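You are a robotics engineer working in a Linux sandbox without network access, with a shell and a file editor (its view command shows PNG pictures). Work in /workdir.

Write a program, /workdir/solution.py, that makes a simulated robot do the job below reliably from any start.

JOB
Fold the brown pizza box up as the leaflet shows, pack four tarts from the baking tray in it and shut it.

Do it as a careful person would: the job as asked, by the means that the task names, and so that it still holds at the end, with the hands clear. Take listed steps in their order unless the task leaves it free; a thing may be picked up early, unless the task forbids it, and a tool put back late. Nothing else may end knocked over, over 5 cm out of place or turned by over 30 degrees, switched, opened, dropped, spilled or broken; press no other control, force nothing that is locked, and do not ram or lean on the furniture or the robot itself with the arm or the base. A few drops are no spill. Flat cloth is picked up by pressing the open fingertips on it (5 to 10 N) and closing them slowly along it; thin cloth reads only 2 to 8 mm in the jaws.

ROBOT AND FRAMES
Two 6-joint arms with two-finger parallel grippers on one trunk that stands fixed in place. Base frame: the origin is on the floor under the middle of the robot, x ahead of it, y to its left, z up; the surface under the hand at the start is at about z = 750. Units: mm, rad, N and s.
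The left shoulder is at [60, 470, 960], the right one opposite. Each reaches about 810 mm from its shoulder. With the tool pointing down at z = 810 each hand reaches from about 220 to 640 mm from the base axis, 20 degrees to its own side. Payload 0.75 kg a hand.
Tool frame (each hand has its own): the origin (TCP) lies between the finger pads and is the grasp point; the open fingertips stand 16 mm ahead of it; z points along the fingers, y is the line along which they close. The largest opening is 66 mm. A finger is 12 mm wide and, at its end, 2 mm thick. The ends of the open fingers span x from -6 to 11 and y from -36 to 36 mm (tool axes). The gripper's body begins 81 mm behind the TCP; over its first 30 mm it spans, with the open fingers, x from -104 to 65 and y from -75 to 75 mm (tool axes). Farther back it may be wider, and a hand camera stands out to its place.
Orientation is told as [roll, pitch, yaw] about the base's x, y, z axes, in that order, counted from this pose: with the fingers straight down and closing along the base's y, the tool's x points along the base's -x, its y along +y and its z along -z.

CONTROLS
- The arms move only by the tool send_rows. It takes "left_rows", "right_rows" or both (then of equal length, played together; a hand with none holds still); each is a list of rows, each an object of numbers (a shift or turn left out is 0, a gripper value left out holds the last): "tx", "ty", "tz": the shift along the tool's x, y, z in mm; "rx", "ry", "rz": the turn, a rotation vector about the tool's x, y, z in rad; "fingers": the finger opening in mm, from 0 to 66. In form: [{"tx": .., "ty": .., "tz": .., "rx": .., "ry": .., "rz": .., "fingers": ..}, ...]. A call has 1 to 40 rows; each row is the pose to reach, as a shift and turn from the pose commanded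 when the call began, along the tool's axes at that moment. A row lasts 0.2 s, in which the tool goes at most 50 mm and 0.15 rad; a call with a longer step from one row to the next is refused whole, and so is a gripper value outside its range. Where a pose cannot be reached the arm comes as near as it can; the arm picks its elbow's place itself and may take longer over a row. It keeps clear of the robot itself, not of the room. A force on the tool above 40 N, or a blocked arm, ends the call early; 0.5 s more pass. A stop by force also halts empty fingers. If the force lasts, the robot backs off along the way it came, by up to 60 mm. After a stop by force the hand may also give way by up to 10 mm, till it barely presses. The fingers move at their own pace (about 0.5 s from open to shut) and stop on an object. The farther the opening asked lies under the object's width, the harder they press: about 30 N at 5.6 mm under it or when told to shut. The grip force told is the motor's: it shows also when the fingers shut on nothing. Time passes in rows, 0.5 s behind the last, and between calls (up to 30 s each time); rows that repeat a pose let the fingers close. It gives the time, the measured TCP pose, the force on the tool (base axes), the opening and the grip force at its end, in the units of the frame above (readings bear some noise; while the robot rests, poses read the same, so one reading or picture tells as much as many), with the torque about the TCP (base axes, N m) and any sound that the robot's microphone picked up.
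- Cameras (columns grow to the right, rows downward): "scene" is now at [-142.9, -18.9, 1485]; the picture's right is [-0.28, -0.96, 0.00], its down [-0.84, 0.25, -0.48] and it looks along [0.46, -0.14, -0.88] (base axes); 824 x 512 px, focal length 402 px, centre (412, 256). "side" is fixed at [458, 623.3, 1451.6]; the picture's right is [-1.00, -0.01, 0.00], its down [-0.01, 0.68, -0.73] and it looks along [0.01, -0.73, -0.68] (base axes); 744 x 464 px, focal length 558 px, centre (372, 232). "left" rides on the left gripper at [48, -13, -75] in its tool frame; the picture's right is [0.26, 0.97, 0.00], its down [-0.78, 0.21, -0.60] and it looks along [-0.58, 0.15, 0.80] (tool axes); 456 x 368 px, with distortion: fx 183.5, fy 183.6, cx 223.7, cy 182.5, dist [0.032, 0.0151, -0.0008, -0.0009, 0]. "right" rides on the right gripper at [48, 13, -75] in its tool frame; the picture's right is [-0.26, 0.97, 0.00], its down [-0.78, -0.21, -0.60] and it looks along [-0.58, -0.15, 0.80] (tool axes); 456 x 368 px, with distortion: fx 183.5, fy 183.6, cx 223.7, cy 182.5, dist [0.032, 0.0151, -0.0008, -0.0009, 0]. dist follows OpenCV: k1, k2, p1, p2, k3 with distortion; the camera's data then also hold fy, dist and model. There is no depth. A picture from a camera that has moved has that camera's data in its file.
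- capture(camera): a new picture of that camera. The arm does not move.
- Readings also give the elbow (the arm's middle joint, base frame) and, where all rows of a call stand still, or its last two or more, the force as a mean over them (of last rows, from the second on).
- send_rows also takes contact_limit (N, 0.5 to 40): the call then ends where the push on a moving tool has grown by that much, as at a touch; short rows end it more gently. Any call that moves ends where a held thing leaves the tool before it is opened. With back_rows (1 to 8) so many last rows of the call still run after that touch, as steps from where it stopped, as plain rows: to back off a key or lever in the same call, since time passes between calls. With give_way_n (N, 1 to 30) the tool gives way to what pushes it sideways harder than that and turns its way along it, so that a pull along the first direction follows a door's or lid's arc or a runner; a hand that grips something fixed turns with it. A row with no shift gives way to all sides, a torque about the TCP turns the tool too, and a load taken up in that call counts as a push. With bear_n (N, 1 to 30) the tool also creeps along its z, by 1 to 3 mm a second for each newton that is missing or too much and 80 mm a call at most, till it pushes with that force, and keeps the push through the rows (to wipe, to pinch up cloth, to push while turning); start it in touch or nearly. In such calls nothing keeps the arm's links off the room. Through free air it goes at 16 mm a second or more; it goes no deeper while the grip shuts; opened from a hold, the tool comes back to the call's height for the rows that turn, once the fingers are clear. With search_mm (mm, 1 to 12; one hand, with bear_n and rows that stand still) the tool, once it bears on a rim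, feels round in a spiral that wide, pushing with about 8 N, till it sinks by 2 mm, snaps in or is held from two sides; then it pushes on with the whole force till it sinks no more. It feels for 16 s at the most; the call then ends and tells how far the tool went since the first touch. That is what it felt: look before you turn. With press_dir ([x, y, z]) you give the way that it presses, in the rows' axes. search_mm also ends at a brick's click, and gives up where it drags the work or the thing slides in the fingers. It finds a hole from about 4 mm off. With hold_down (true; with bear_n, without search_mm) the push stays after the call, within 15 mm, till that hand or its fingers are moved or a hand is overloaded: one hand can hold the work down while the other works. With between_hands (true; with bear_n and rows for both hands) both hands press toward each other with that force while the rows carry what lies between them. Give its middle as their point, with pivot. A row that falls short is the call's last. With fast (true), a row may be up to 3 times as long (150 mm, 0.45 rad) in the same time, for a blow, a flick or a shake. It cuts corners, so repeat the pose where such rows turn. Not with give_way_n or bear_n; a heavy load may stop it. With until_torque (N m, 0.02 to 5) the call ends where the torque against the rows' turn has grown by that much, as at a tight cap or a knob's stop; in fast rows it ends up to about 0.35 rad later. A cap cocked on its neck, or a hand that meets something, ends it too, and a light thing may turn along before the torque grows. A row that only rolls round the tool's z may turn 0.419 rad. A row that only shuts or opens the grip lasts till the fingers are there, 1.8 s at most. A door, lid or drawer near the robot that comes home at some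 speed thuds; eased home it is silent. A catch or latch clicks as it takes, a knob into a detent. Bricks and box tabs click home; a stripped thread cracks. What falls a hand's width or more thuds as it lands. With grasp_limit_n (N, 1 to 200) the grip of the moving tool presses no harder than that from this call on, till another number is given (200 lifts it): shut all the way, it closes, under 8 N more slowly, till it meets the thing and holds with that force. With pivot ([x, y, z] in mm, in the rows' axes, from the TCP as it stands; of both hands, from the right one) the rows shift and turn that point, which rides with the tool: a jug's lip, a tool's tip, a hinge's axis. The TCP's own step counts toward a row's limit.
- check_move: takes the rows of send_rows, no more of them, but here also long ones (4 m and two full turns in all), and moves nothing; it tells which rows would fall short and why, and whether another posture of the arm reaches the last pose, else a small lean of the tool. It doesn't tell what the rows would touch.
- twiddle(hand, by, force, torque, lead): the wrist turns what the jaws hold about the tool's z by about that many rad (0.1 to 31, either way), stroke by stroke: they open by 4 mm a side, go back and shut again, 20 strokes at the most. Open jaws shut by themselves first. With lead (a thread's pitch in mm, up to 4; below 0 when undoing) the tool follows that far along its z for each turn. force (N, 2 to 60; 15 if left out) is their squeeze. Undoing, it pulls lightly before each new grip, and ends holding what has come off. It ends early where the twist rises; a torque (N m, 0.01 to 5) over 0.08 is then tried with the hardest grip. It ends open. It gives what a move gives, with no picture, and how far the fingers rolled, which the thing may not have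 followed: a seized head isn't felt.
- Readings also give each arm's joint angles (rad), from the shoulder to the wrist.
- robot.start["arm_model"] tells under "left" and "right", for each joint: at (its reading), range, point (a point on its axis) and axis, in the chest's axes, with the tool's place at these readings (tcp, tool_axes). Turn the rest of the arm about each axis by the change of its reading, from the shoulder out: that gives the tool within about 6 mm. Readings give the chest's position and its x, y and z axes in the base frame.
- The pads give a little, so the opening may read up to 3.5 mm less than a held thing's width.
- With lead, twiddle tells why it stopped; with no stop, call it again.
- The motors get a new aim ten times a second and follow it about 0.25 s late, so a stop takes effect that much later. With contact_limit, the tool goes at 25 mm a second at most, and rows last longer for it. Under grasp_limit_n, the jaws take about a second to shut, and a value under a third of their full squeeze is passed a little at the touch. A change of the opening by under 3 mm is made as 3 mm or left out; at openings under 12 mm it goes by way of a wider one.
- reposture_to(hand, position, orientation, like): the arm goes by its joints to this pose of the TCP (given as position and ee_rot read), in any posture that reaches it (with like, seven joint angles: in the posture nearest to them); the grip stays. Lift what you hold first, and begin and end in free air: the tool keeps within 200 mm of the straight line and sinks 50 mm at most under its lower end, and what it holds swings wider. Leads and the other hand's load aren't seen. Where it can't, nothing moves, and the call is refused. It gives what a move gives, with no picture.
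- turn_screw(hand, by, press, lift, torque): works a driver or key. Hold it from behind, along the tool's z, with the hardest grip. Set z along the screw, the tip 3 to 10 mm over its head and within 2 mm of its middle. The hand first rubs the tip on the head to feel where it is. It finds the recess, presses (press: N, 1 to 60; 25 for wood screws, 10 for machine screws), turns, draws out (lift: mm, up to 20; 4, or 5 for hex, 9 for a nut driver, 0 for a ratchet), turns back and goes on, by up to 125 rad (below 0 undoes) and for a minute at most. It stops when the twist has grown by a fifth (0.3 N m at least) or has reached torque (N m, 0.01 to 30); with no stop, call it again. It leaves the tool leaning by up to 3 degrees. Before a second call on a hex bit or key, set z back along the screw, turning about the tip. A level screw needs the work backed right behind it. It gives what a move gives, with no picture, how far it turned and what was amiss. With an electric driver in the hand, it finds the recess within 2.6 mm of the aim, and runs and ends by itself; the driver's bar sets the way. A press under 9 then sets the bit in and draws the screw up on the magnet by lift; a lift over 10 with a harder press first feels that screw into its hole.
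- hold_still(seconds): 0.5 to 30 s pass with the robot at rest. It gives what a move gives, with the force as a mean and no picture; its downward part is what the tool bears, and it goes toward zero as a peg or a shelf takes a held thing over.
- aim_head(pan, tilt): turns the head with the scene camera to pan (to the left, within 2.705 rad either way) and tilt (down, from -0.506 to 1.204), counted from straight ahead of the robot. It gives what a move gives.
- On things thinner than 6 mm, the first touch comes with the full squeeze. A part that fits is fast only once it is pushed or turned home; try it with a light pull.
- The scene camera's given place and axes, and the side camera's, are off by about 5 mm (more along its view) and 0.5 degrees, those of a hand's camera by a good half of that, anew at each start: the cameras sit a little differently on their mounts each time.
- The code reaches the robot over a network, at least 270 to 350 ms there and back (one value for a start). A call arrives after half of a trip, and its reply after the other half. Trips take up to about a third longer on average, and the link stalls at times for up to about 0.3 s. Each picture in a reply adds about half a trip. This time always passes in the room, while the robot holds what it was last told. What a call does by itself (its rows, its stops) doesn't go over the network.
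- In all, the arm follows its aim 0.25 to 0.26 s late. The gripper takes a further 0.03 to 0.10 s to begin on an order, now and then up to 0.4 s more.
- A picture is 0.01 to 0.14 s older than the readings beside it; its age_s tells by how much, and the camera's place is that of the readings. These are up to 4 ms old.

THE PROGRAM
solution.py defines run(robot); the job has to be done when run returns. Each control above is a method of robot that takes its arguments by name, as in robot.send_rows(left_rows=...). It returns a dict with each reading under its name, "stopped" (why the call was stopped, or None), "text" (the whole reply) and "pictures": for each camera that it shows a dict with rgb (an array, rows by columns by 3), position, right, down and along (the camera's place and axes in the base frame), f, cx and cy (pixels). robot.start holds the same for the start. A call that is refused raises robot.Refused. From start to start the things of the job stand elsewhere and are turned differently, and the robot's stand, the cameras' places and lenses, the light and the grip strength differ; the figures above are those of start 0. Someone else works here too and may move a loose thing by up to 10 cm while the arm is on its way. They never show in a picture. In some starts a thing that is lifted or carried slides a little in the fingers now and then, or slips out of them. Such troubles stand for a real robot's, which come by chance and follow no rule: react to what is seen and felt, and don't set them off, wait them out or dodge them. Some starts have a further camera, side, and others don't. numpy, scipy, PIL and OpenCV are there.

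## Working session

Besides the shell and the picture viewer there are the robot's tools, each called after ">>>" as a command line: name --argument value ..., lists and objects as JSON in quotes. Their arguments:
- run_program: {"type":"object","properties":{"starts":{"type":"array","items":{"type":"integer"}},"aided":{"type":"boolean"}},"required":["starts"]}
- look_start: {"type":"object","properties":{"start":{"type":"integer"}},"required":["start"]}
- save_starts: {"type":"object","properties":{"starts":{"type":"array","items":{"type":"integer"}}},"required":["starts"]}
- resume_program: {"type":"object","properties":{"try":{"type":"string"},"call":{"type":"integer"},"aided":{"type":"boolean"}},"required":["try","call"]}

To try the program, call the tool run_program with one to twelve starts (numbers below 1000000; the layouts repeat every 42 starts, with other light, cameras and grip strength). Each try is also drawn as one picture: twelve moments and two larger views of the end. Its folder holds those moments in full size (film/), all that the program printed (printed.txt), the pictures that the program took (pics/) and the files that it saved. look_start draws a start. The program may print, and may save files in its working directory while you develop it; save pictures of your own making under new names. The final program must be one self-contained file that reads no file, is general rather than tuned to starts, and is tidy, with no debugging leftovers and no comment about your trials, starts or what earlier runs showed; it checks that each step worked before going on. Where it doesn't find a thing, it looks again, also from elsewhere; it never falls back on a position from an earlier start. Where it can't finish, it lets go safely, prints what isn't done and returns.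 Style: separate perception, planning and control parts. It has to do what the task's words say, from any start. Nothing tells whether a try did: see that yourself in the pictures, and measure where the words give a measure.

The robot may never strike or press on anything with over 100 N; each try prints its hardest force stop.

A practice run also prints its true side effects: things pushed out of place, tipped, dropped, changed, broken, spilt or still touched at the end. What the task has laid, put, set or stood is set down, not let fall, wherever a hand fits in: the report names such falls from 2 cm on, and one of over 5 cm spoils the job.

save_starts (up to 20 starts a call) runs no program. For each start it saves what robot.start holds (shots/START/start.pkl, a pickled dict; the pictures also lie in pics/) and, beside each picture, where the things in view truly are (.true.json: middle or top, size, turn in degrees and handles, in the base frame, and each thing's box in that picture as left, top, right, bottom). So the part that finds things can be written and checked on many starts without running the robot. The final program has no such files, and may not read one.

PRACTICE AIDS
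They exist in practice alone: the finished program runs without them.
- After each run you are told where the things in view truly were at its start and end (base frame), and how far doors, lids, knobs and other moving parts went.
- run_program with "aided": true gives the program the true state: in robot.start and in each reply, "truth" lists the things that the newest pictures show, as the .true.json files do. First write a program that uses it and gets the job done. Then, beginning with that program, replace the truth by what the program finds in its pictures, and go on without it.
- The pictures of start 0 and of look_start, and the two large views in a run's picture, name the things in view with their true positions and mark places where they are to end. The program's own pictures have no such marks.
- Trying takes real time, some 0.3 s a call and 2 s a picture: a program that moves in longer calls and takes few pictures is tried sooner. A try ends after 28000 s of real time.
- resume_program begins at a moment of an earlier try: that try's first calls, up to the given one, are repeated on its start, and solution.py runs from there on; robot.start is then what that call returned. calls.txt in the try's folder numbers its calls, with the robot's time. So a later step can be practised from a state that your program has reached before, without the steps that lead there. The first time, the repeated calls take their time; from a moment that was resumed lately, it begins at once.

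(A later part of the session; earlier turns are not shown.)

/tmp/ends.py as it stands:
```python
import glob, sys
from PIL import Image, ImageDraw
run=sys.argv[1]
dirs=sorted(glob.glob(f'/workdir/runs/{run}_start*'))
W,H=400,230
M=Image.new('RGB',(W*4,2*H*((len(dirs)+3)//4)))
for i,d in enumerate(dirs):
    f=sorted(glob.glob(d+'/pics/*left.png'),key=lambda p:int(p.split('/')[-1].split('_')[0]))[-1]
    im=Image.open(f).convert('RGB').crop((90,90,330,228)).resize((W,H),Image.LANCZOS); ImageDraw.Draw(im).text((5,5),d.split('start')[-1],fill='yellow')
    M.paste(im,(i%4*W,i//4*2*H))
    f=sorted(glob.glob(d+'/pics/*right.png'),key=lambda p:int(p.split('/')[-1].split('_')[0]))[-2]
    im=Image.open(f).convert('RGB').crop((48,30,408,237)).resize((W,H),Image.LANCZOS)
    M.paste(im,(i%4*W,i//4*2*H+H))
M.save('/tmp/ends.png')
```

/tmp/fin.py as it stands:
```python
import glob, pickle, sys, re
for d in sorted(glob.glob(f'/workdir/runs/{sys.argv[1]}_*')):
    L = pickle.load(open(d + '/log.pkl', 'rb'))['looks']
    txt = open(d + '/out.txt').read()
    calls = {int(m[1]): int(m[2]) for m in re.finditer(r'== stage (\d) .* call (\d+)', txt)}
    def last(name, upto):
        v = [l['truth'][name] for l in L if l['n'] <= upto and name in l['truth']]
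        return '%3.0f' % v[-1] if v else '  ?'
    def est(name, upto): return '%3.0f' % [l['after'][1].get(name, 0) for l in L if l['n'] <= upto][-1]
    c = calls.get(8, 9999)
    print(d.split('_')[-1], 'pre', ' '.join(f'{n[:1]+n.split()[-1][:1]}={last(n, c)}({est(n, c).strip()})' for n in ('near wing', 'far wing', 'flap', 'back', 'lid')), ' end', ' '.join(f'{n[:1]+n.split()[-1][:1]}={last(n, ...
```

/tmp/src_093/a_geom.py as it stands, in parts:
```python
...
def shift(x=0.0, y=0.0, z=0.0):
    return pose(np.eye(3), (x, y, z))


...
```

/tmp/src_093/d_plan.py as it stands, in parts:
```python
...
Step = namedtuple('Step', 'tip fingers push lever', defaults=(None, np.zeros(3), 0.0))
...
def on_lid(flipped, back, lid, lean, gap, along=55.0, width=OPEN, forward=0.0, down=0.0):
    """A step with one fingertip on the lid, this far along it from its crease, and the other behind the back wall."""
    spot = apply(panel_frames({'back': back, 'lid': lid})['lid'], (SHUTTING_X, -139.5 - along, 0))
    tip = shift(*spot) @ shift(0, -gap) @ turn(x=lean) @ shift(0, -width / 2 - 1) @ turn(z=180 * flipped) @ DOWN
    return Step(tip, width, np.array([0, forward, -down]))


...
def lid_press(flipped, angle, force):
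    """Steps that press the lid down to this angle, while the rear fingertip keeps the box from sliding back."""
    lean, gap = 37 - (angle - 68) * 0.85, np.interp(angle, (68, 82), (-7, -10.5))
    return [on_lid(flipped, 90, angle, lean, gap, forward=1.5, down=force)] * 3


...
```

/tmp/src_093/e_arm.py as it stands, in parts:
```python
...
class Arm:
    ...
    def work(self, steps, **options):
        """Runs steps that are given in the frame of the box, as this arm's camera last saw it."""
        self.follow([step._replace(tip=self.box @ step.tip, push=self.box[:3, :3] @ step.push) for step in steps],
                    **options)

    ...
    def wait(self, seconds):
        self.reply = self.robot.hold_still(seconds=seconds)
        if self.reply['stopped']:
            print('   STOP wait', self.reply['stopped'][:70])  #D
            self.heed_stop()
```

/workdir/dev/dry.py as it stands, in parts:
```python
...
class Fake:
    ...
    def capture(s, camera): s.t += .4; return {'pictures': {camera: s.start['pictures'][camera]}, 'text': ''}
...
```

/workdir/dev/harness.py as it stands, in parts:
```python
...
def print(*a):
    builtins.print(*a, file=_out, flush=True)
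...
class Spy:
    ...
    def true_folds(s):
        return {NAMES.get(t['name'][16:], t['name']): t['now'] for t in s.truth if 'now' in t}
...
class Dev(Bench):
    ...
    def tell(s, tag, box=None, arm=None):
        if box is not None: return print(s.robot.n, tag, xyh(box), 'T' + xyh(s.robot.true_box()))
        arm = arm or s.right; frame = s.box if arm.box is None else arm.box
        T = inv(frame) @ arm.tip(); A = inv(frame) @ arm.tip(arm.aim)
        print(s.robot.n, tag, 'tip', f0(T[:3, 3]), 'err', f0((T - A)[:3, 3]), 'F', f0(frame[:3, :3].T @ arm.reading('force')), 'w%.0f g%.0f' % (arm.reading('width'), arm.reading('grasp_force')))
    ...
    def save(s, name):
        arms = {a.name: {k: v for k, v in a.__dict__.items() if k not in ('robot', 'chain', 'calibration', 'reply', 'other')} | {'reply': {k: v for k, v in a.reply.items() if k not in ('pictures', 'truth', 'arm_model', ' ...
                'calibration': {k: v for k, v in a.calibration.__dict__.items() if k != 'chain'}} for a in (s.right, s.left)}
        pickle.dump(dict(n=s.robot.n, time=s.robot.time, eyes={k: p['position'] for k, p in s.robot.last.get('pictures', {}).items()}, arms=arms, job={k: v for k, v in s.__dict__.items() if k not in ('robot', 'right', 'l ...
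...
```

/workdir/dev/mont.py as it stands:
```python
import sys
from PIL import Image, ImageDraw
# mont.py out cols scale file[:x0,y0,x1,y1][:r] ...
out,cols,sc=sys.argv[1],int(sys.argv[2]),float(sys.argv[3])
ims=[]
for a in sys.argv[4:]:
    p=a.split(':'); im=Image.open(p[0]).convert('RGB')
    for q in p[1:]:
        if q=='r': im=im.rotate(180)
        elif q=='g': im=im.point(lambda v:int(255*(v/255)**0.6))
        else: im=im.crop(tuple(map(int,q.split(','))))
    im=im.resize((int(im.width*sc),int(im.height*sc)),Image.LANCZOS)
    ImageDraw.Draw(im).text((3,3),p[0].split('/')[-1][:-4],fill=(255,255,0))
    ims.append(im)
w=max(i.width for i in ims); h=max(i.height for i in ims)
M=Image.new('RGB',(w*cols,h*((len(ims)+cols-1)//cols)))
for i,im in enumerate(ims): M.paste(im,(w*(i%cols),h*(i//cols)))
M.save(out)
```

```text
truly, at the start (base frame, mm): brown pizza box middle [430.0, -298.0, 751.0], turned -163.0 degrees; tart middle [455.0, 122.0, 764.0], turned 34.0 degrees; brown pizza box inside top [431.0, -299.0, 753.0], turned -163.0 degrees; tart middle [378.0, 87.0, 764.0], turned -66.0 degrees; tart middle [413.0, 10.0, 764.0], turned -16.0 degrees; tart middle [489.0, 45.0, 764.0], turned 84.0 degrees; brown pizza box front wall middle [396.0, -187.0, 751.0], turned to -0.0 degrees (shut 90.0, open 0.0); brown pizza box right front ear middle [290.0, -219.0, 751.0], turned to -0.0 degrees (shut 90.0, open 0.0); brown pizza box wall top middle [387.0, -161.0, 751.0], turned to -0.0 degrees (shut 90.0, open 0.0); brown pizza box inner wall middle [379.0, -136.0, 751.0], turned to 0.0 degrees (shut 90.0, open 0.0); brown pizza box right side middle [325.0, -331.0, 751.0], turned to 0.0 degrees (shut 90.0, open 0.0); brown pizza box left front ear middle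 [500.0, -153.0, 751.0], turned to -0.0 degrees (shut 90.0, open 0.0); brown pizza box left side middle [536.0, -265.0, 751.0], turned to 0.0 degrees (shut 90.0, open 0.0); baking tray middle [434.0, 66.0, 754.0], turned -66.0 degrees; brown pizza box back wall middle [465.0, -408.0, 751.0], turned to -0.0 degrees (shut 90.0, open 0.0); brown pizza box right back ear middle [359.0, -441.0, 751.0], turned to 0.0 degrees (shut 90.0, open 0.0)
truly, at the end (base frame, mm): brown pizza box middle [378.0, -191.0, 751.0], turned 177.0 degrees; tart middle [344.0, -214.0, 763.0], turned -28.0 degrees; brown pizza box inside top [378.0, -193.0, 753.0], turned 177.0 degrees; tart middle [407.0, -222.0, 763.0], turned 7.0 degrees; tart middle [410.0, -159.0, 763.0], turned 62.0 degrees; tart middle [350.0, -152.0, 763.0], turned 9.0 degrees; red towel middle [416.0, 390.0, 771.0], its own corners [[446.0, 441.0, 751.0], [460.0, 327.0, 751.0], [414.0, 352.0, 787.0], [389.0, 496.0, 751.0]], 27% lying open; brown pizza box right back ear middle [314.0, -276.0, 776.0], turned to 89.5 degrees (shut 90.0, open 0.0); brown pizza box back wall middle [373.0, -283.0, 776.0], turned to 89.1 degrees (shut 90.0, open 0.0); brown pizza box left back ear middle [433.0, -283.0, 776.0], turned to 89.5 degrees (shut 90.0, open 0.0); baking tray middle [434.0, 66.0, 754.0], turned -66.0 degrees
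truly, parts that move: brown pizza box front wall turns from 90 (shut) to 0 (open) degrees: -0 at the start, -0.3 to 90.5 on the way, 89.4 at the end; brown pizza box right front ear turns from 90 (shut) to 0 (open) degrees: -0 at the start, -6.3 to 149.7 on the way, 89.6 at the end; brown pizza box wall top turns from 90 (shut) to 0 (open) degrees: -0 at the start, -0.1 to 95.1 on the way, 90.9 at the end; brown pizza box inner wall turns from 90 (shut) to 0 (open) degrees: 0 at the start, -0.1 to 155.4 on the way, 89 at the end; brown pizza box right side turns from 90 (shut) to 0 (open) degrees: 0 at the start, 0 to 137.6 on the way, 89.6 at the end; brown pizza box left front ear turns from 90 (shut) to 0 (open) degrees: -0 at the start, -4.6 to 150.8 on the way, 89.6 at the end; brown pizza box left side turns from 90 (shut) to 0 (open) degrees: 0 at the start, 0 to 137.6 on the way, 89.5 at the end; brown pizza box back wall turns from 90 (shut) to 0 (open) degrees: -0 at the start, -0.8 to 90.5 on the way, 89.1 at the end
Setback: the right arm was stopped in row 12 (right hand): the force on the tool passed its limit at 40 N (the readings are from after the stop); the commanded pose is now the measured one.
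The box is folded, packed with four tarts and shut.

start 528: the program ran to its end; ended at 1494 s after 619 calls; force stops 0; side effects: none; picture: runs/095_start528/film.png
truly, at the start (base frame, mm): brown pizza box middle [474.0, -240.0, 751.0], turned -155.0 degrees; tart middle [576.0, 134.0, 764.0], turned 104.0 degrees; brown pizza box inside top [475.0, -242.0, 753.0], turned -155.0 degrees; tart middle [458.0, 136.0, 764.0], turned -46.0 degrees; tart middle [518.0, 194.0, 764.0], turned 54.0 degrees; tart middle [516.0, 76.0, 764.0], turned 4.0 degrees; brown pizza box right front ear middle [324.0, -182.0, 751.0], turned to -0.0 degrees (shut 90.0, open 0.0); brown pizza box inner wall middle [401.0, -87.0, 751.0], turned to 0.0 degrees (shut 90.0, open 0.0); brown pizza box wall top middle [413.0, -111.0, 751.0], turned to -0.0 degrees (shut 90.0, open 0.0); brown pizza box front wall middle [425.0, -136.0, 751.0], turned to -0.0 degrees (shut 90.0, open 0.0); brown pizza box right side middle [374.0, -288.0, 751.0], turned to 0.0 degrees (shut 90.0, open 0.0); brown pizza box left front ear middle [524.0, -87.0, 751.0], turned to -0.0 degrees (shut 90.0, open 0.0); baking tray middle [517.0, 135.0, 754.0], turned -46.0 degrees; brown pizza box left side middle [574.0, -193.0, 751.0], turned to 0.0 degrees (shut 90.0, open 0.0); brown pizza box right back ear middle [424.0, -392.0, 751.0], turned to 0.0 degrees (shut 90.0, open 0.0); brown pizza box back wall middle [524.0, -345.0, 751.0], turned to -0.0 degrees (shut 90.0, open 0.0)
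truly, at the end (base frame, mm): brown pizza box middle [370.0, -199.0, 751.0], turned 176.0 degrees; tart middle [340.0, -221.0, 763.0], turned -26.0 degrees; brown pizza box inside top [370.0, -200.0, 753.0], turned 176.0 degrees; tart middle [396.0, -223.0, 763.0], turned 12.0 degrees; tart middle [405.0, -163.0, 763.0], turned 67.0 degrees; tart middle [341.0, -159.0, 763.0], turned 13.0 degrees; red towel middle [416.0, 440.0, 771.0], its own corners [[446.0, 491.0, 751.0], [460.0, 377.0, 751.0], [414.0, 402.0, 787.0], [389.0, 546.0, 751.0]], 27% lying open; brown pizza box right back ear middle [305.0, -283.0, 776.0], turned to 89.4 degrees (shut 90.0, open 0.0); brown pizza box back wall middle [364.0, -291.0, 776.0], turned to 87.5 degrees (shut 90.0, open 0.0); brown pizza box left back ear middle [424.0, -291.0, 776.0], turned to 89.4 degrees (shut 90.0, open 0.0); baking tray middle [517.0, 135.0, 754.0], turned -46.0 degrees
truly, parts that move: brown pizza box right front ear turns from 90 (shut) to 0 (open) degrees: -0 at the start, -2 to 148.6 on the way, 89.6 at the end; brown pizza box inner wall turns from 90 (shut) to 0 (open) degrees: 0 at the start, 0 to 152.2 on the way, 87.5 at the end; brown pizza box wall top turns from 90 (shut) to 0 (open) degrees: -0 at the start, -0.1 to 95.1 on the way, 91.8 at the end; brown pizza box front wall turns from 90 (shut) to 0 (open) degrees: -0 at the start, -0.2 to 90.6 on the way, 89.4 at the end; brown pizza box right side turns from 90 (shut) to 0 (open) degrees: 0 at the start, 0 to 135.4 on the way, 89.8 at the end; brown pizza box left front ear turns from 90 (shut) to 0 (open) degrees: -0 at the start, -4 to 147.9 on the way, 89.6 at the end; brown pizza box left side turns from 90 (shut) to 0 (open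) degrees: 0 at the start, 0 to 136.5 on the way, 89.5 at the end; brown pizza box right back ear turns from 90 (shut) to 0 (open) degrees: 0 at the start, -2 to 148.1 on the way, 89.4 at the end
The box is folded, packed with four tarts and shut.

start 529: the program ran to its end; ended at 1767 s after 726 calls; force stops 0; side effects: none; picture: runs/095_start529/film.png
truly, at the start (base frame, mm): brown pizza box middle [513.0, -271.0, 751.0], turned 178.0 degrees; tart middle [557.0, 89.0, 764.0], turned 121.0 degrees; brown pizza box inside top [513.0, -273.0, 753.0], turned 178.0 degrees; tart middle [517.0, 16.0, 764.0], turned 21.0 degrees; tart middle [443.0, 57.0, 764.0], turned -29.0 degrees; tart middle [484.0, 130.0, 764.0], turned 71.0 degrees; brown pizza box back wall middle [509.0, -387.0, 751.0], turned to -0.0 degrees (shut 90.0, open 0.0); brown pizza box right back ear middle [398.0, -382.0, 751.0], turned to 0.0 degrees (shut 90.0, open 0.0); brown pizza box right side middle [402.0, -267.0, 751.0], turned to 0.0 degrees (shut 90.0, open 0.0); brown pizza box left back ear middle [619.0, -390.0, 751.0], turned to 0.0 degrees (shut 90.0, open 0.0); brown pizza box lid middle [504.0, -497.0, 751.0], turned to 0.0 degrees (shut 90.0, open 0.0); brown pizza box left side middle [624.0, -275.0, 751.0], turned to 0.0 degrees (shut 90.0, open 0.0); brown pizza box right lid wing middle [404.0, -497.0, 751.0], turned to 0.0 degrees (shut 90.0, open 0.0); brown pizza box left lid wing middle [605.0, -504.0, 751.0], turned to 0.0 degrees (shut 90.0, open 0.0); baking tray middle [500.0, 73.0, 754.0], turned -29.0 degrees; brown pizza box front wall middle [517.0, -155.0, 751.0], turned to -0.0 degrees (shut 90.0, open 0.0)
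truly, at the end (base frame, mm): brown pizza box middle [400.0, -207.0, 751.0], turned 176.0 degrees; tart middle [369.0, -229.0, 763.0], turned -53.0 degrees; brown pizza box inside top [400.0, -208.0, 753.0], turned 176.0 degrees; tart middle [426.0, -233.0, 763.0], turned 57.0 degrees; tart middle [437.0, -171.0, 763.0], turned 39.0 degrees; tart middle [376.0, -166.0, 763.0], turned 87.0 degrees; red towel middle [466.0, 390.0, 771.0], its own corners [[496.0, 440.0, 751.0], [510.0, 327.0, 751.0], [464.0, 352.0, 787.0], [439.0, 496.0, 751.0]], 27% lying open; brown pizza box right back ear middle [334.0, -291.0, 776.0], turned to 89.4 degrees (shut 90.0, open 0.0); brown pizza box back wall middle [393.0, -299.0, 776.0], turned to 87.5 degrees (shut 90.0, open 0.0); brown pizza box left back ear middle [453.0, -300.0, 776.0], turned to 89.4 degrees (shut 90.0, open 0.0)
truly, parts that move: brown pizza box back wall turns from 90 (shut) to 0 (open) degrees: -0 at the start, -2.9 to 90.5 on the way, 87.5 at the end; brown pizza box right back ear turns from 90 (shut) to 0 (open) degrees: 0 at the start, -20.5 to 149.6 on the way, 89.4 at the end; brown pizza box right side turns from 90 (shut) to 0 (open) degrees: 0 at the start, 0 to 143.5 on the way, 89.5 at the end; brown pizza box left back ear turns from 90 (shut) to 0 (open) degrees: 0 at the start, -7.8 to 149.3 on the way, 89.4 at the end; brown pizza box lid turns from 90 (shut) to 0 (open) degrees: 0 at the start, -1.5 to 94.3 on the way, 94.3 at the end; brown pizza box left side turns from 90 (shut) to 0 (open) degrees: 0 at the start, 0 to 139.7 on the way, 89.5 at the end; brown pizza box right lid wing turns from 90 (shut) to 0 (open) degrees: 0 at the start, -0.1 to 149.6 on the way, 87.8 at the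 end; brown pizza box left lid wing turns from 90 (shut) to 0 (open) degrees: 0 at the start, 0 to 149.6 on the way, 87.8 at the end
Setback: the fingers missed a tart.
The box is folded, packed with four tarts and shut.
```

```bash
cd /workdir && python3 /tmp/ends.py 095; python3 -c "
from PIL import Image
im=Image.open('/tmp/ends.png'); im.resize((1400,1208),Image.LANCZOS).save('/tmp/ends.png')"; cmp solution.py /tmp/solution_093.py && echo same
```

```text
same
```

View /tmp/ends.png

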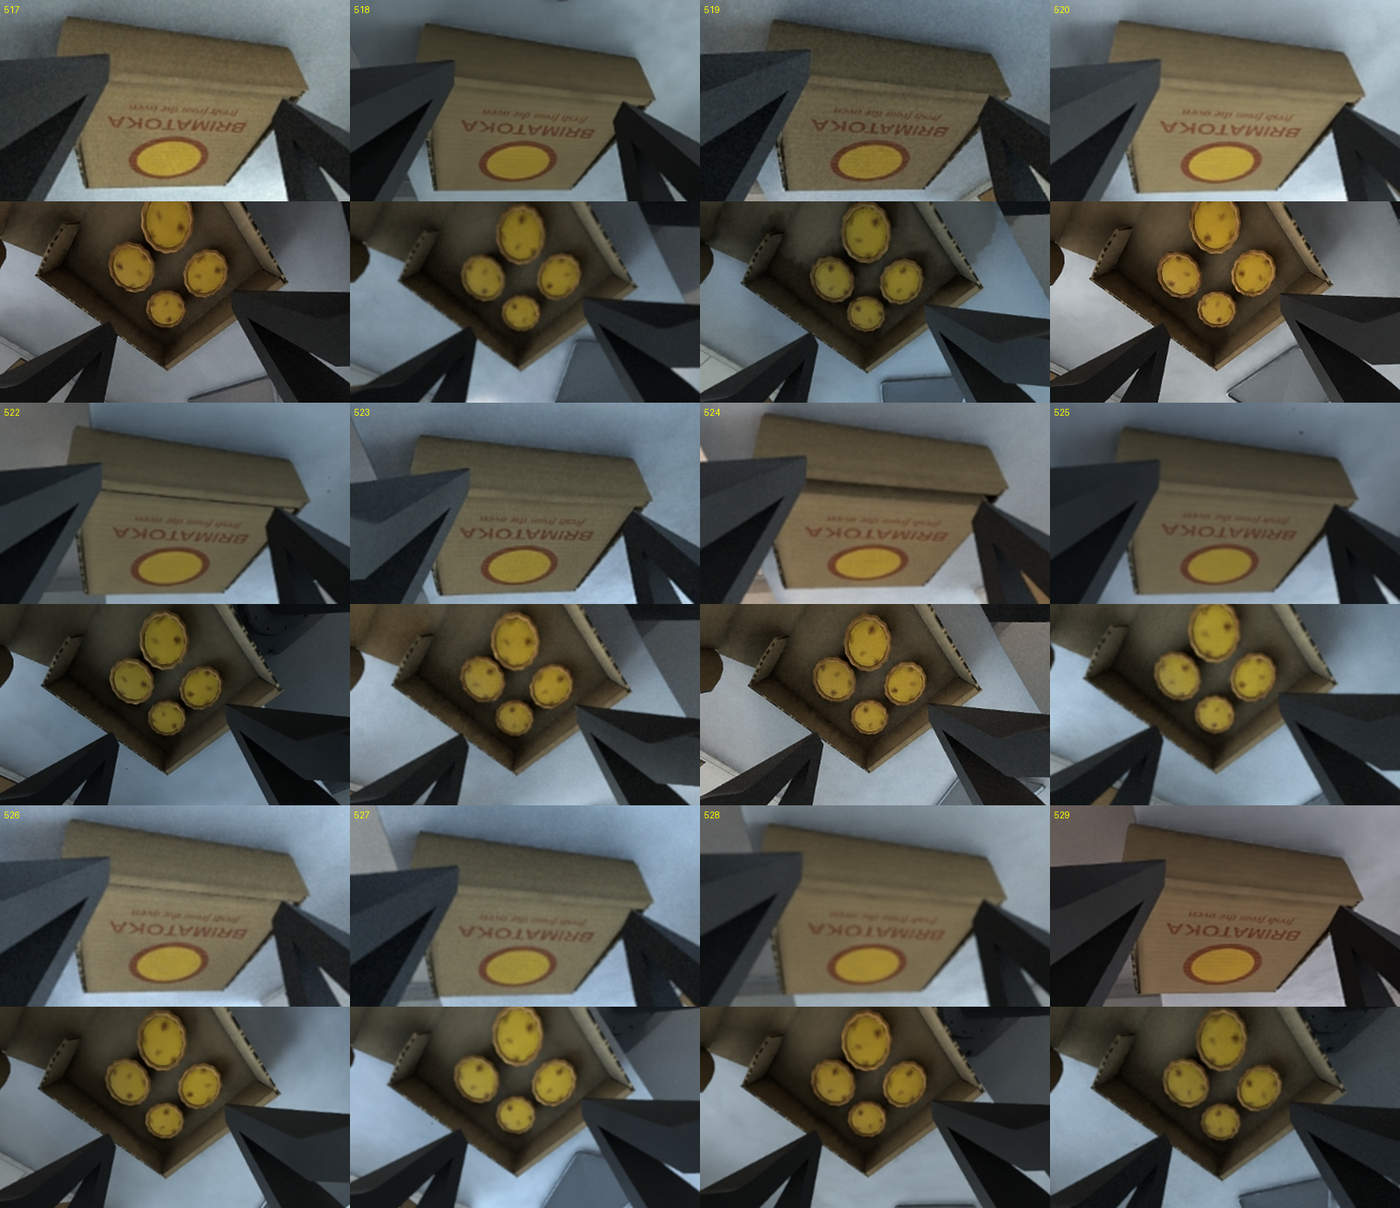

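```bash
cd /workdir && ls runs/095_start529/pics/*.png | sed 's/.*\///' | sort -n | tail -42 | tr '\n' ' '; python3 - <<'EOF'
import glob
from PIL import Image, ImageDraw
def pics(s,cam): return sorted(glob.glob(f'/workdir/runs/095_start{s}/pics/*{cam}.png'),key=lambda p:int(p.split('/')[-1].split('_')[0]))
M=Image.new('RGB',(1400,760))
for i,s in enumerate((524,523)):
    M.paste(Image.open(pics(s,'left')[-1]).convert('RGB').crop((100,90,320,230)).resize((700,445),Image.LANCZOS),(i*700,0))
    f=sorted(glob.glob(f'/workdir/runs/095_start{s}/film/*'))[-1]
    im=Image.open(f).convert('RGB'); w,h=im.size
    M.paste(im.crop((int(w*.48),int(h*.42),int(w*.75),int(h*.42+w*.27*.45))).resize((700,315),Image.LANCZOS),(i*700,445))
M.save('/tmp/c.png')
EOF
```

```text
610_right.png 616_right.png 617_right.png 619_scene.png 621_left.png 623_left.png 634_right.png 636_right.png 645_right.png 646_right.png 648_scene.png 650_left.png 652_left.png 663_right.png 665_right.png 676_scene.png 678_right.png 681_right.png 682_right.png 684_scene.png 686_right.png 688_right.png 697_right.png 698_right.png 700_scene.png 702_left.png 704_left.png 715_right.png 717_right.png 726_right.png 727_right.png 729_scene.png 731_left.png 733_left.png 744_right.png 746_right.png 755_right.png 756_right.png 758_left.png 763_right.png 772_left.png 782_left.png 
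```

View /tmp/c.png

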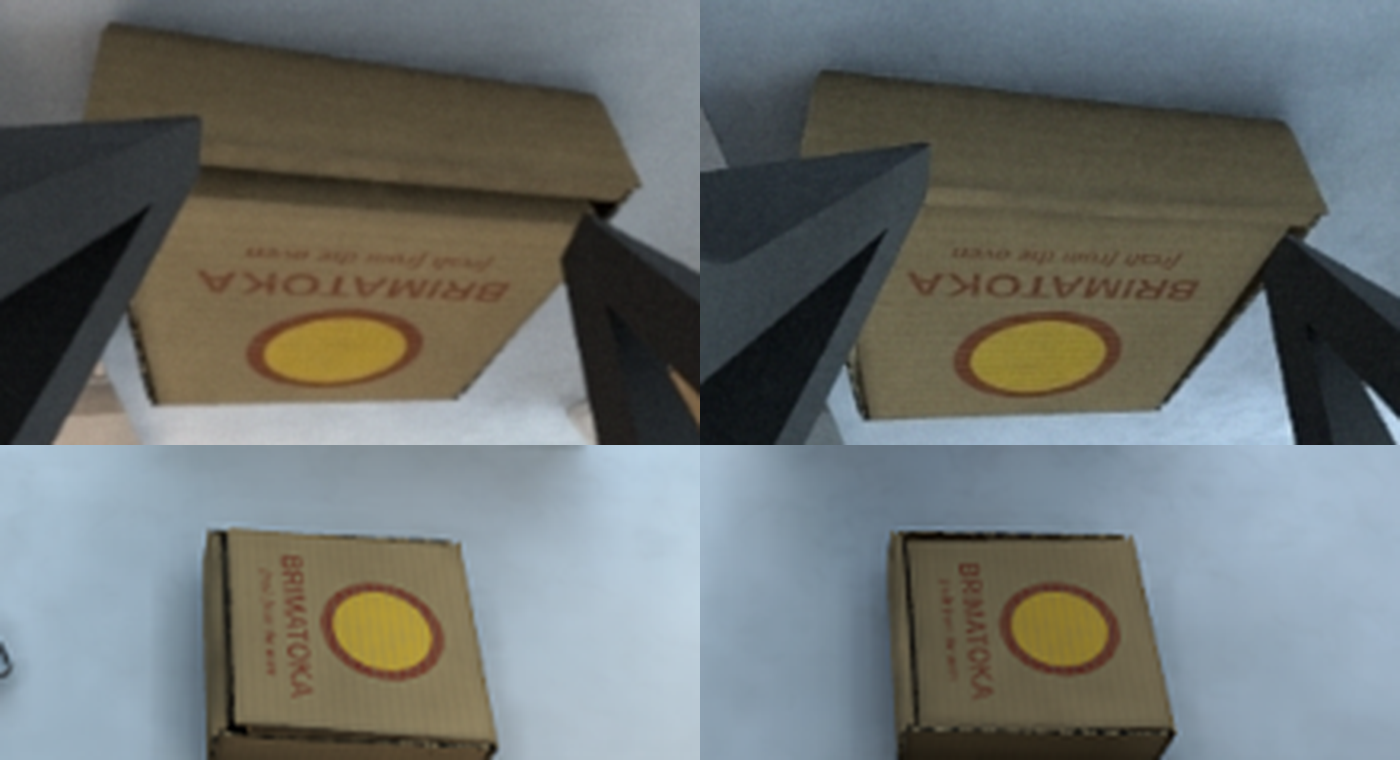

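```bash
cd /workdir && for r in 084 087; do python3 /tmp/fin.py $r | sed 's/pre.*end//' ; done; cat dev/z6.py | head -40; python3 dev/mont.py /tmp/c.png 4 0.75 runs/095_start529/pics/{663_right,665_right,686_right,688_right}.png
```

```text
start101  nw= 88(90) fw= 88(89) ff= 85(90) bb= 88(98) ll= 94(93) shuts 1 tips 1
start105  nw= 88(89) fw= 88(89) ff= 83(95) bb= 88(99) ll= 95(92) shuts 1 tips 1
start111  nw= 88(90) fw= 88(88) ff= 84(87) bb= 88(97) ll= 94(81) shuts 1 tips 1
start56  nw= 88(89) fw= 87(87) ff= 86(87) bb= 87(96) ll= 94(83) shuts 1 tips 1
start85  nw= 88(87) fw= 88(88) ff= 86(93) bb= 87(98) ll= 93(93) shuts 1 tips 1
start87  nw= 88(88) fw= 88(88) ff= 86(87) bb= 87(93) ll= 93(86) shuts 1 tips 1
start90  nw= 88(90) fw= 89(89) ff= 84(91) bb= 88(97) ll= 95(93) shuts 1 tips 1
start91  nw= 88(91) fw= 88(89) ff= 84(87) bb= 88(97) ll= 95(92) shuts 1 tips 1
start93  nw= 88(89) fw= 88(89) ff= 85(87) bb= 88(96) ll= 94(82) shuts 1 tips 1
start95  nw= 88(84) fw= 87(85) ff= 85(94) bb= 88(99) ll= 94(91) shuts 1 tips 1
start97  nw= 88(90) fw= 88(89) ff= 84(87) bb= 88(94) ll= 94(84) shuts 1 tips 1
start98  nw= 88(89) fw= 88(89) ff= 85(87) bb= 87(94) ll= 94(84) shuts 1 tips 1
start100  nw= 88(88) fw= 88(89) ff= 85(87) bb= 88(94) ll= 94(88) shuts 1 tips 1
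start103  nw= 88(87) fw= 88(89) ff= 85(87) bb= 87(98) ll= 94(81) shuts 1 tips 1
start104  nw= 88(91) fw= 88(90) ff= 84(87) bb= 87(98) ll= 94(94) shuts 1 tips 1
start106  nw= 88(92) fw= 88(89) ff= 85(91) bb= 87(99) ll= 94(90) shuts 1 tips 2
start56  nw= 88(88) fw= 87(88) ff= 86(87) bb= 87(97) ll= 93(82) shuts 1 tips 1
start86  nw= 88(91) fw= 88(88) ff= 85(87) bb= 88(97) ll= 94(82) shuts 1 tips 1
start88  nw= 88(91) fw= 89(90) ff= 83(92) bb= 88(97) ll= 95(93) shuts 1 tips 1
start92  nw= 88(90) fw= 88(88) ff= 86(87) bb= 87(96) ll= 94(83) shuts 1 tips 1
start94  nw= 88(87) fw= 88(87) ff= 88(87) bb= 86(93) ll= 81(101) shuts 1 tips 1
start95  nw= 88(90) fw= 88(89) ff= 84(86) bb= 88(95) ll= 95(94) shuts 1 tips 2
start96  nw= 88(88) fw= 89(90) ff= 84(90) bb= 88(99) ll= 94(95) shuts 1 tips 1
start99  nw= 88(91) fw= 88(88) ff= 84(92) bb= 88(99) ll= 94(89) shuts 1 tips 1
def edge(bench, tag):
    s = bench; s.robot.capture(camera='scene'); tf = s.robot.true_folds(); b = s.robot.true_box()
    s.robot.capture(camera='left'); tf = tf | s.robot.true_folds()
    F = panel_frames(s.folds | tf)['flap']
    out = [f1(apply(F, (0, -312 - r, 0))[1:]) for r in (0, 38)]
    print('  TRUE', tag, xyh(b), [round(tf.get(k, -1)) for k in ('back', 'lid', 'flap')], *out)
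_tell = Dev.tell
def tell(s, tag, box=None, arm=None):
    _tell(s, tag, box, arm)
    if tag in ('guided', 'harder'): edge(s, tag)
Dev.tell = tell
```

View /tmp/c.png

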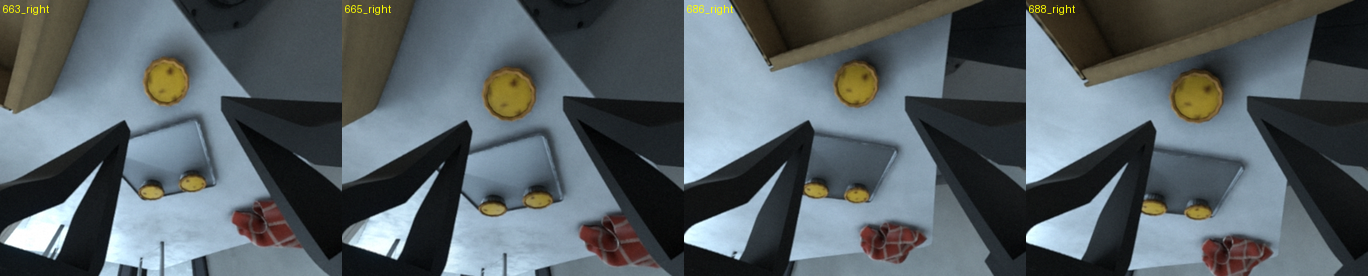

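```bash
cd /workdir && ls dev; cat dev/build.py; grep -n "def true_folds" -B3 -A14 dev/*.py | head -60; grep -n "^def run" -A50 dev/harness.py 2>/dev/null | head -80
```

```text
armmodel.py
build.py
dry.py
dry_old.py
e1.py
e2.py
e3.py
e4.py
e5.py
e6.py
e7.py
e8.py
e9.py
ears.py
ed.py
harness.py
harness_old.py
kin.py
lib.py
log.sh
mk.sh
model0.py
mont.py
mv.py
o.sh
off.py
pk.py
st.py
strokes.py
summ.py
sweeps.py
t.py
t1.py
t10.py
t11.py
t12.py
t13.py
t14.py
t15.py
t16.py
t17.py
t2.py
t20.py
t21.py
t22.py
t3.py
t4.py
t5.py
t6.py
t7.py
t8.py
t9.py
tr.sh
util.py
vis.py
x1.py
x2.py
x2_lid_ok.py
x3.py
x4.py
x5.py
x6.py
y1.py
y2.py
y2b.py
z1.py
z2.py
z3.py
z4.py
z5.py
z6.py
"""build.py: the final program.  build.py dev [extra.py] [RUN_startN:stage ...] [NAME=VALUE ...]: with the harness."""
import sys, glob, base64, pickle, py_compile, time, re
text = ''.join(open(p).read() for p in sorted(glob.glob('/workdir/src/*.py')))
if len(sys.argv) > 1:
    states, extra = [], ''
    for a in sys.argv[2:]:
        if a.endswith('.py'): extra += open(a).read()
        elif '=' in a: extra += a + '\n'
        else:
            run, name = a.split(':'); d = glob.glob(f'/workdir/runs/{run}')[0]; blob = open(f'{d}/state_{name}.pkl', 'rb').read()
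            states.append(base64.b64encode(blob)); print('resume', d.split('/')[-1], 'call', pickle.loads(blob)['n'])
    text += f'\nSTATES = {states!r}\n' + open('/workdir/dev/harness.py').read() + extra
else:
    text = ''.join(l for l in text.splitlines(True) if not l.rstrip().endswith('#D'))
open('/workdir/solution.py', 'w').write(text)
py_compile.compile('/workdir/solution.py', doraise=True); print(time.strftime('%H:%M'))
dev/harness.py-22-                if ('heard' in line or 'short' in line) and name != 'capture': print('   TEXT', s.n, line[:200])
dev/harness.py-23-            return r
dev/harness.py-24-        return call
dev/harness.py:25:    def true_folds(s):
dev/harness.py-26-        return {NAMES.get(t['name'][16:], t['name']): t['now'] for t in s.truth if 'now' in t}
dev/harness.py-27-    def true_box(s):
dev/harness.py-28-        b = [t for t in s.truth if t['name'] == 'brown pizza box']
dev/harness.py-29-        return shift(b[0]['centre'][0], b[0]['centre'][1], 750) @ turn(z=b[0]['yaw'] - 180) if b else None
dev/harness.py-30-    def true_tarts(s): return [np.array(t['centre']) for t in s.truth if t['name'] == 'tart']
dev/harness.py-31-def xyh(b): return f0([*b[:2, 3], heading(b)]) if b is not None else ''
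dev/harness.py-32-class Dev(Bench):
dev/harness.py-33-    def look(s, arm, spread=8.0):
dev/harness.py-34-        before = dict(box=s.box, shape=dict(s.shape.__dict__), cal=pickle.dumps(arm.calibration.__dict__ | {'chain': None}), guesses=s.guesses, spread=spread, joints=arm.joints(), arm=arm.name, width=arm.reading('width'))
dev/harness.py-35-        folds = dict(s.folds)
dev/harness.py-36-        try:
dev/harness.py-37-            fit = Bench.look(s, arm, spread)
dev/harness.py-38-        finally:
dev/harness.py-39-            LOOKS.append(dict(before, n=s.robot.n, pic=s.robot.last['pictures'].get(arm.name), truth=s.robot.true_folds(), tbox=s.robot.true_box(), after=(s.box, dict(s.folds)), mount=arm.calibration.mount))
--
dev/harness_old.py-22-                    if not any(w in line for w in ('heard', 'short')): SEEN.add(line[:25])
dev/harness_old.py-23-            return r
dev/harness_old.py-24-        return call
dev/harness_old.py:25:    def true_folds(s):
dev/harness_old.py-26-        return {NAMES.get(t['name'][16:], t['name']): t['now'] for t in s.truth if 'now' in t}
dev/harness_old.py-27-    def true_box(s):
dev/harness_old.py-28-        b = [t for t in s.truth if t['name'] == 'brown pizza box']
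dev/harness_old.py-29-        return shift(b[0]['centre'][0], b[0]['centre'][1], 750) @ turn(z=b[0]['yaw'] - 180) if b else None
dev/harness_old.py-30-LOOKS, MOVES, SEEN = [], [], set()
dev/harness_old.py-31-class Dev(Job):
dev/harness_old.py-32-    def look(s, *a, **k):
dev/harness_old.py-33-        arm = k.get('arm') or s.right
dev/harness_old.py-34-        before = dict(box=s.box, folds=dict(s.folds), shape=dict(s.shape.__dict__), cal=pickle.dumps(arm.calibration.__dict__ | {'chain': None}), a=a, k={x: y for x, y in k.items() if x != 'arm'}, joints=arm.joints(), arm=arm.name)
dev/harness_old.py-35-        t = time.time()
dev/harness_old.py-36-        try:
dev/harness_old.py-37-            fit = Job.look(s, *a, **k)
dev/harness_old.py-38-        finally:
dev/harness_old.py-39-            LOOKS.append(dict(before, n=s.robot.n, pic=s.robot.last['pictures'].get(arm.name), truth=s.robot.true_folds(), tbox=s.robot.true_box(), after=(s.box, dict(s.folds))))
80:def run(robot):
81-    if STATES:
82-        sts = [pickle.loads(base64.b64decode(b)) for b in STATES]
83-        st = min(sts, key=lambda st: match_state(st, robot.start))
84-        spy = Spy(robot, st['n']); job = Dev.__new__(Dev); job.__dict__.update(st['job']); job.robot = spy; job.shape = Shape(**st['shape'])
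85-        for name, d in st['arms'].items():
86-            a = Arm.__new__(Arm); a.__dict__.update(d); a.robot = spy
87-            a.chain = Chain.__new__(Chain); a.chain.__dict__.update(d['chain'])
88-            a.calibration = Calibration.__new__(Calibration); a.calibration.__dict__.update(d['calibration'], chain=a.chain)
89-            setattr(job, name, a)
90-        job.right.other, job.left.other = job.left, job.right
91-    else:
92-        job = Dev(Spy(robot, 0))
93-    t = time.time()
94-    try:
95-        exp(job)
96-    except KeyboardInterrupt:
97-        print('GAVE UP')
98-    except Failure as e:
99-        print('FAILURE', e, ' < '.join('%s:%d' % (f.name, f.lineno) for f in traceback.extract_tb(e.__traceback__)[::-1]))
100-    except Exception as e:
101-        print(traceback.format_exc()); builtins.print('CRASH', e)
102-    finally:
103-        job.save('end'); pickle.dump(dict(looks=LOOKS), open('log.pkl', 'wb')); print('real %.0f s' % (time.time() - t))
104-def match_state(st, start):
105-    if 'time' in start: return abs(st['time'] - start['time'])
106-    return min(np.linalg.norm(np.subtract(p['position'], st['eyes'].get(k, (9999, 0, 0)))) for k, p in start['pictures'].items())
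```

```bash
cd /workdir && cat > dev/z7.py <<'EOF'
def lid_log(s, tag):
    tf = {}
    for cam in ('left', 'right', 'scene'):
        s.robot.capture(camera=cam); tf |= s.robot.true_folds()
        if 'lid' in tf and 'back' in tf: break
    print('  LID', tag, [round(tf.get(k, -1), 1) for k in ('back', 'lid', 'flap', 'near wing', 'far wing')])
_press_lid = press_lid
def press_lid(bench, flipped):
    arm = bench.right
    _press_lid(bench, flipped)
    lid_log(bench, 'after')
    for w in (10, 30, 30):
        arm.wait(w); lid_log(bench, f'+{w}')
    end = on_lid(flipped, 90, 90, 18, 0).tip
    way = [Step(shift(0, y, z) @ end) for y, z in ((0, 3), (-3, 10), (-12, 30), (-30, 70), (-40, 120))]
    arm.work(way[::-1]); arm.work(lid_press(flipped, 90, 6) + lid_press(flipped, 90, 9) * 2)
    bench.tell('again'); lid_log(bench, 'pressed')
    arm.wait(15); lid_log(bench, 'held')
    arm.work(way); lid_log(bench, 'released')
    for w in (10, 30, 30):
        arm.wait(w); lid_log(bench, f'+{w}')
EOF
python3 dev/build.py dev dev/z7.py PEEK=False && sed -n 40,79p dev/harness.py | cut -c1-170 | grep -n "def exp" -A14; timeout 550 python3 dev/dry.py 3 2>&1 | tail -4
```

```text
12:54
34:def exp(bench):
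35-    for number in range(getattr(bench, 'stage', 0), min(len(STAGES), LAST + 1)):
36-        bench.stage = number; bench.save(number); name, stage = STAGES[number]
37-        print('== stage', number, name, 'call', bench.robot.n, 't%.0f' % bench.robot.time)
38-        if carry_out(bench, stage):
39-            builtins.print('FAILED', name); print('FAILED', name); return
40-    bench.stage = number + 1; bench.save(number + 1); print('== DONE call', bench.robot.n, 't%.0f' % bench.robot.time); bench.peek('back lid flap', 'scene')
3 sim time 1384
```

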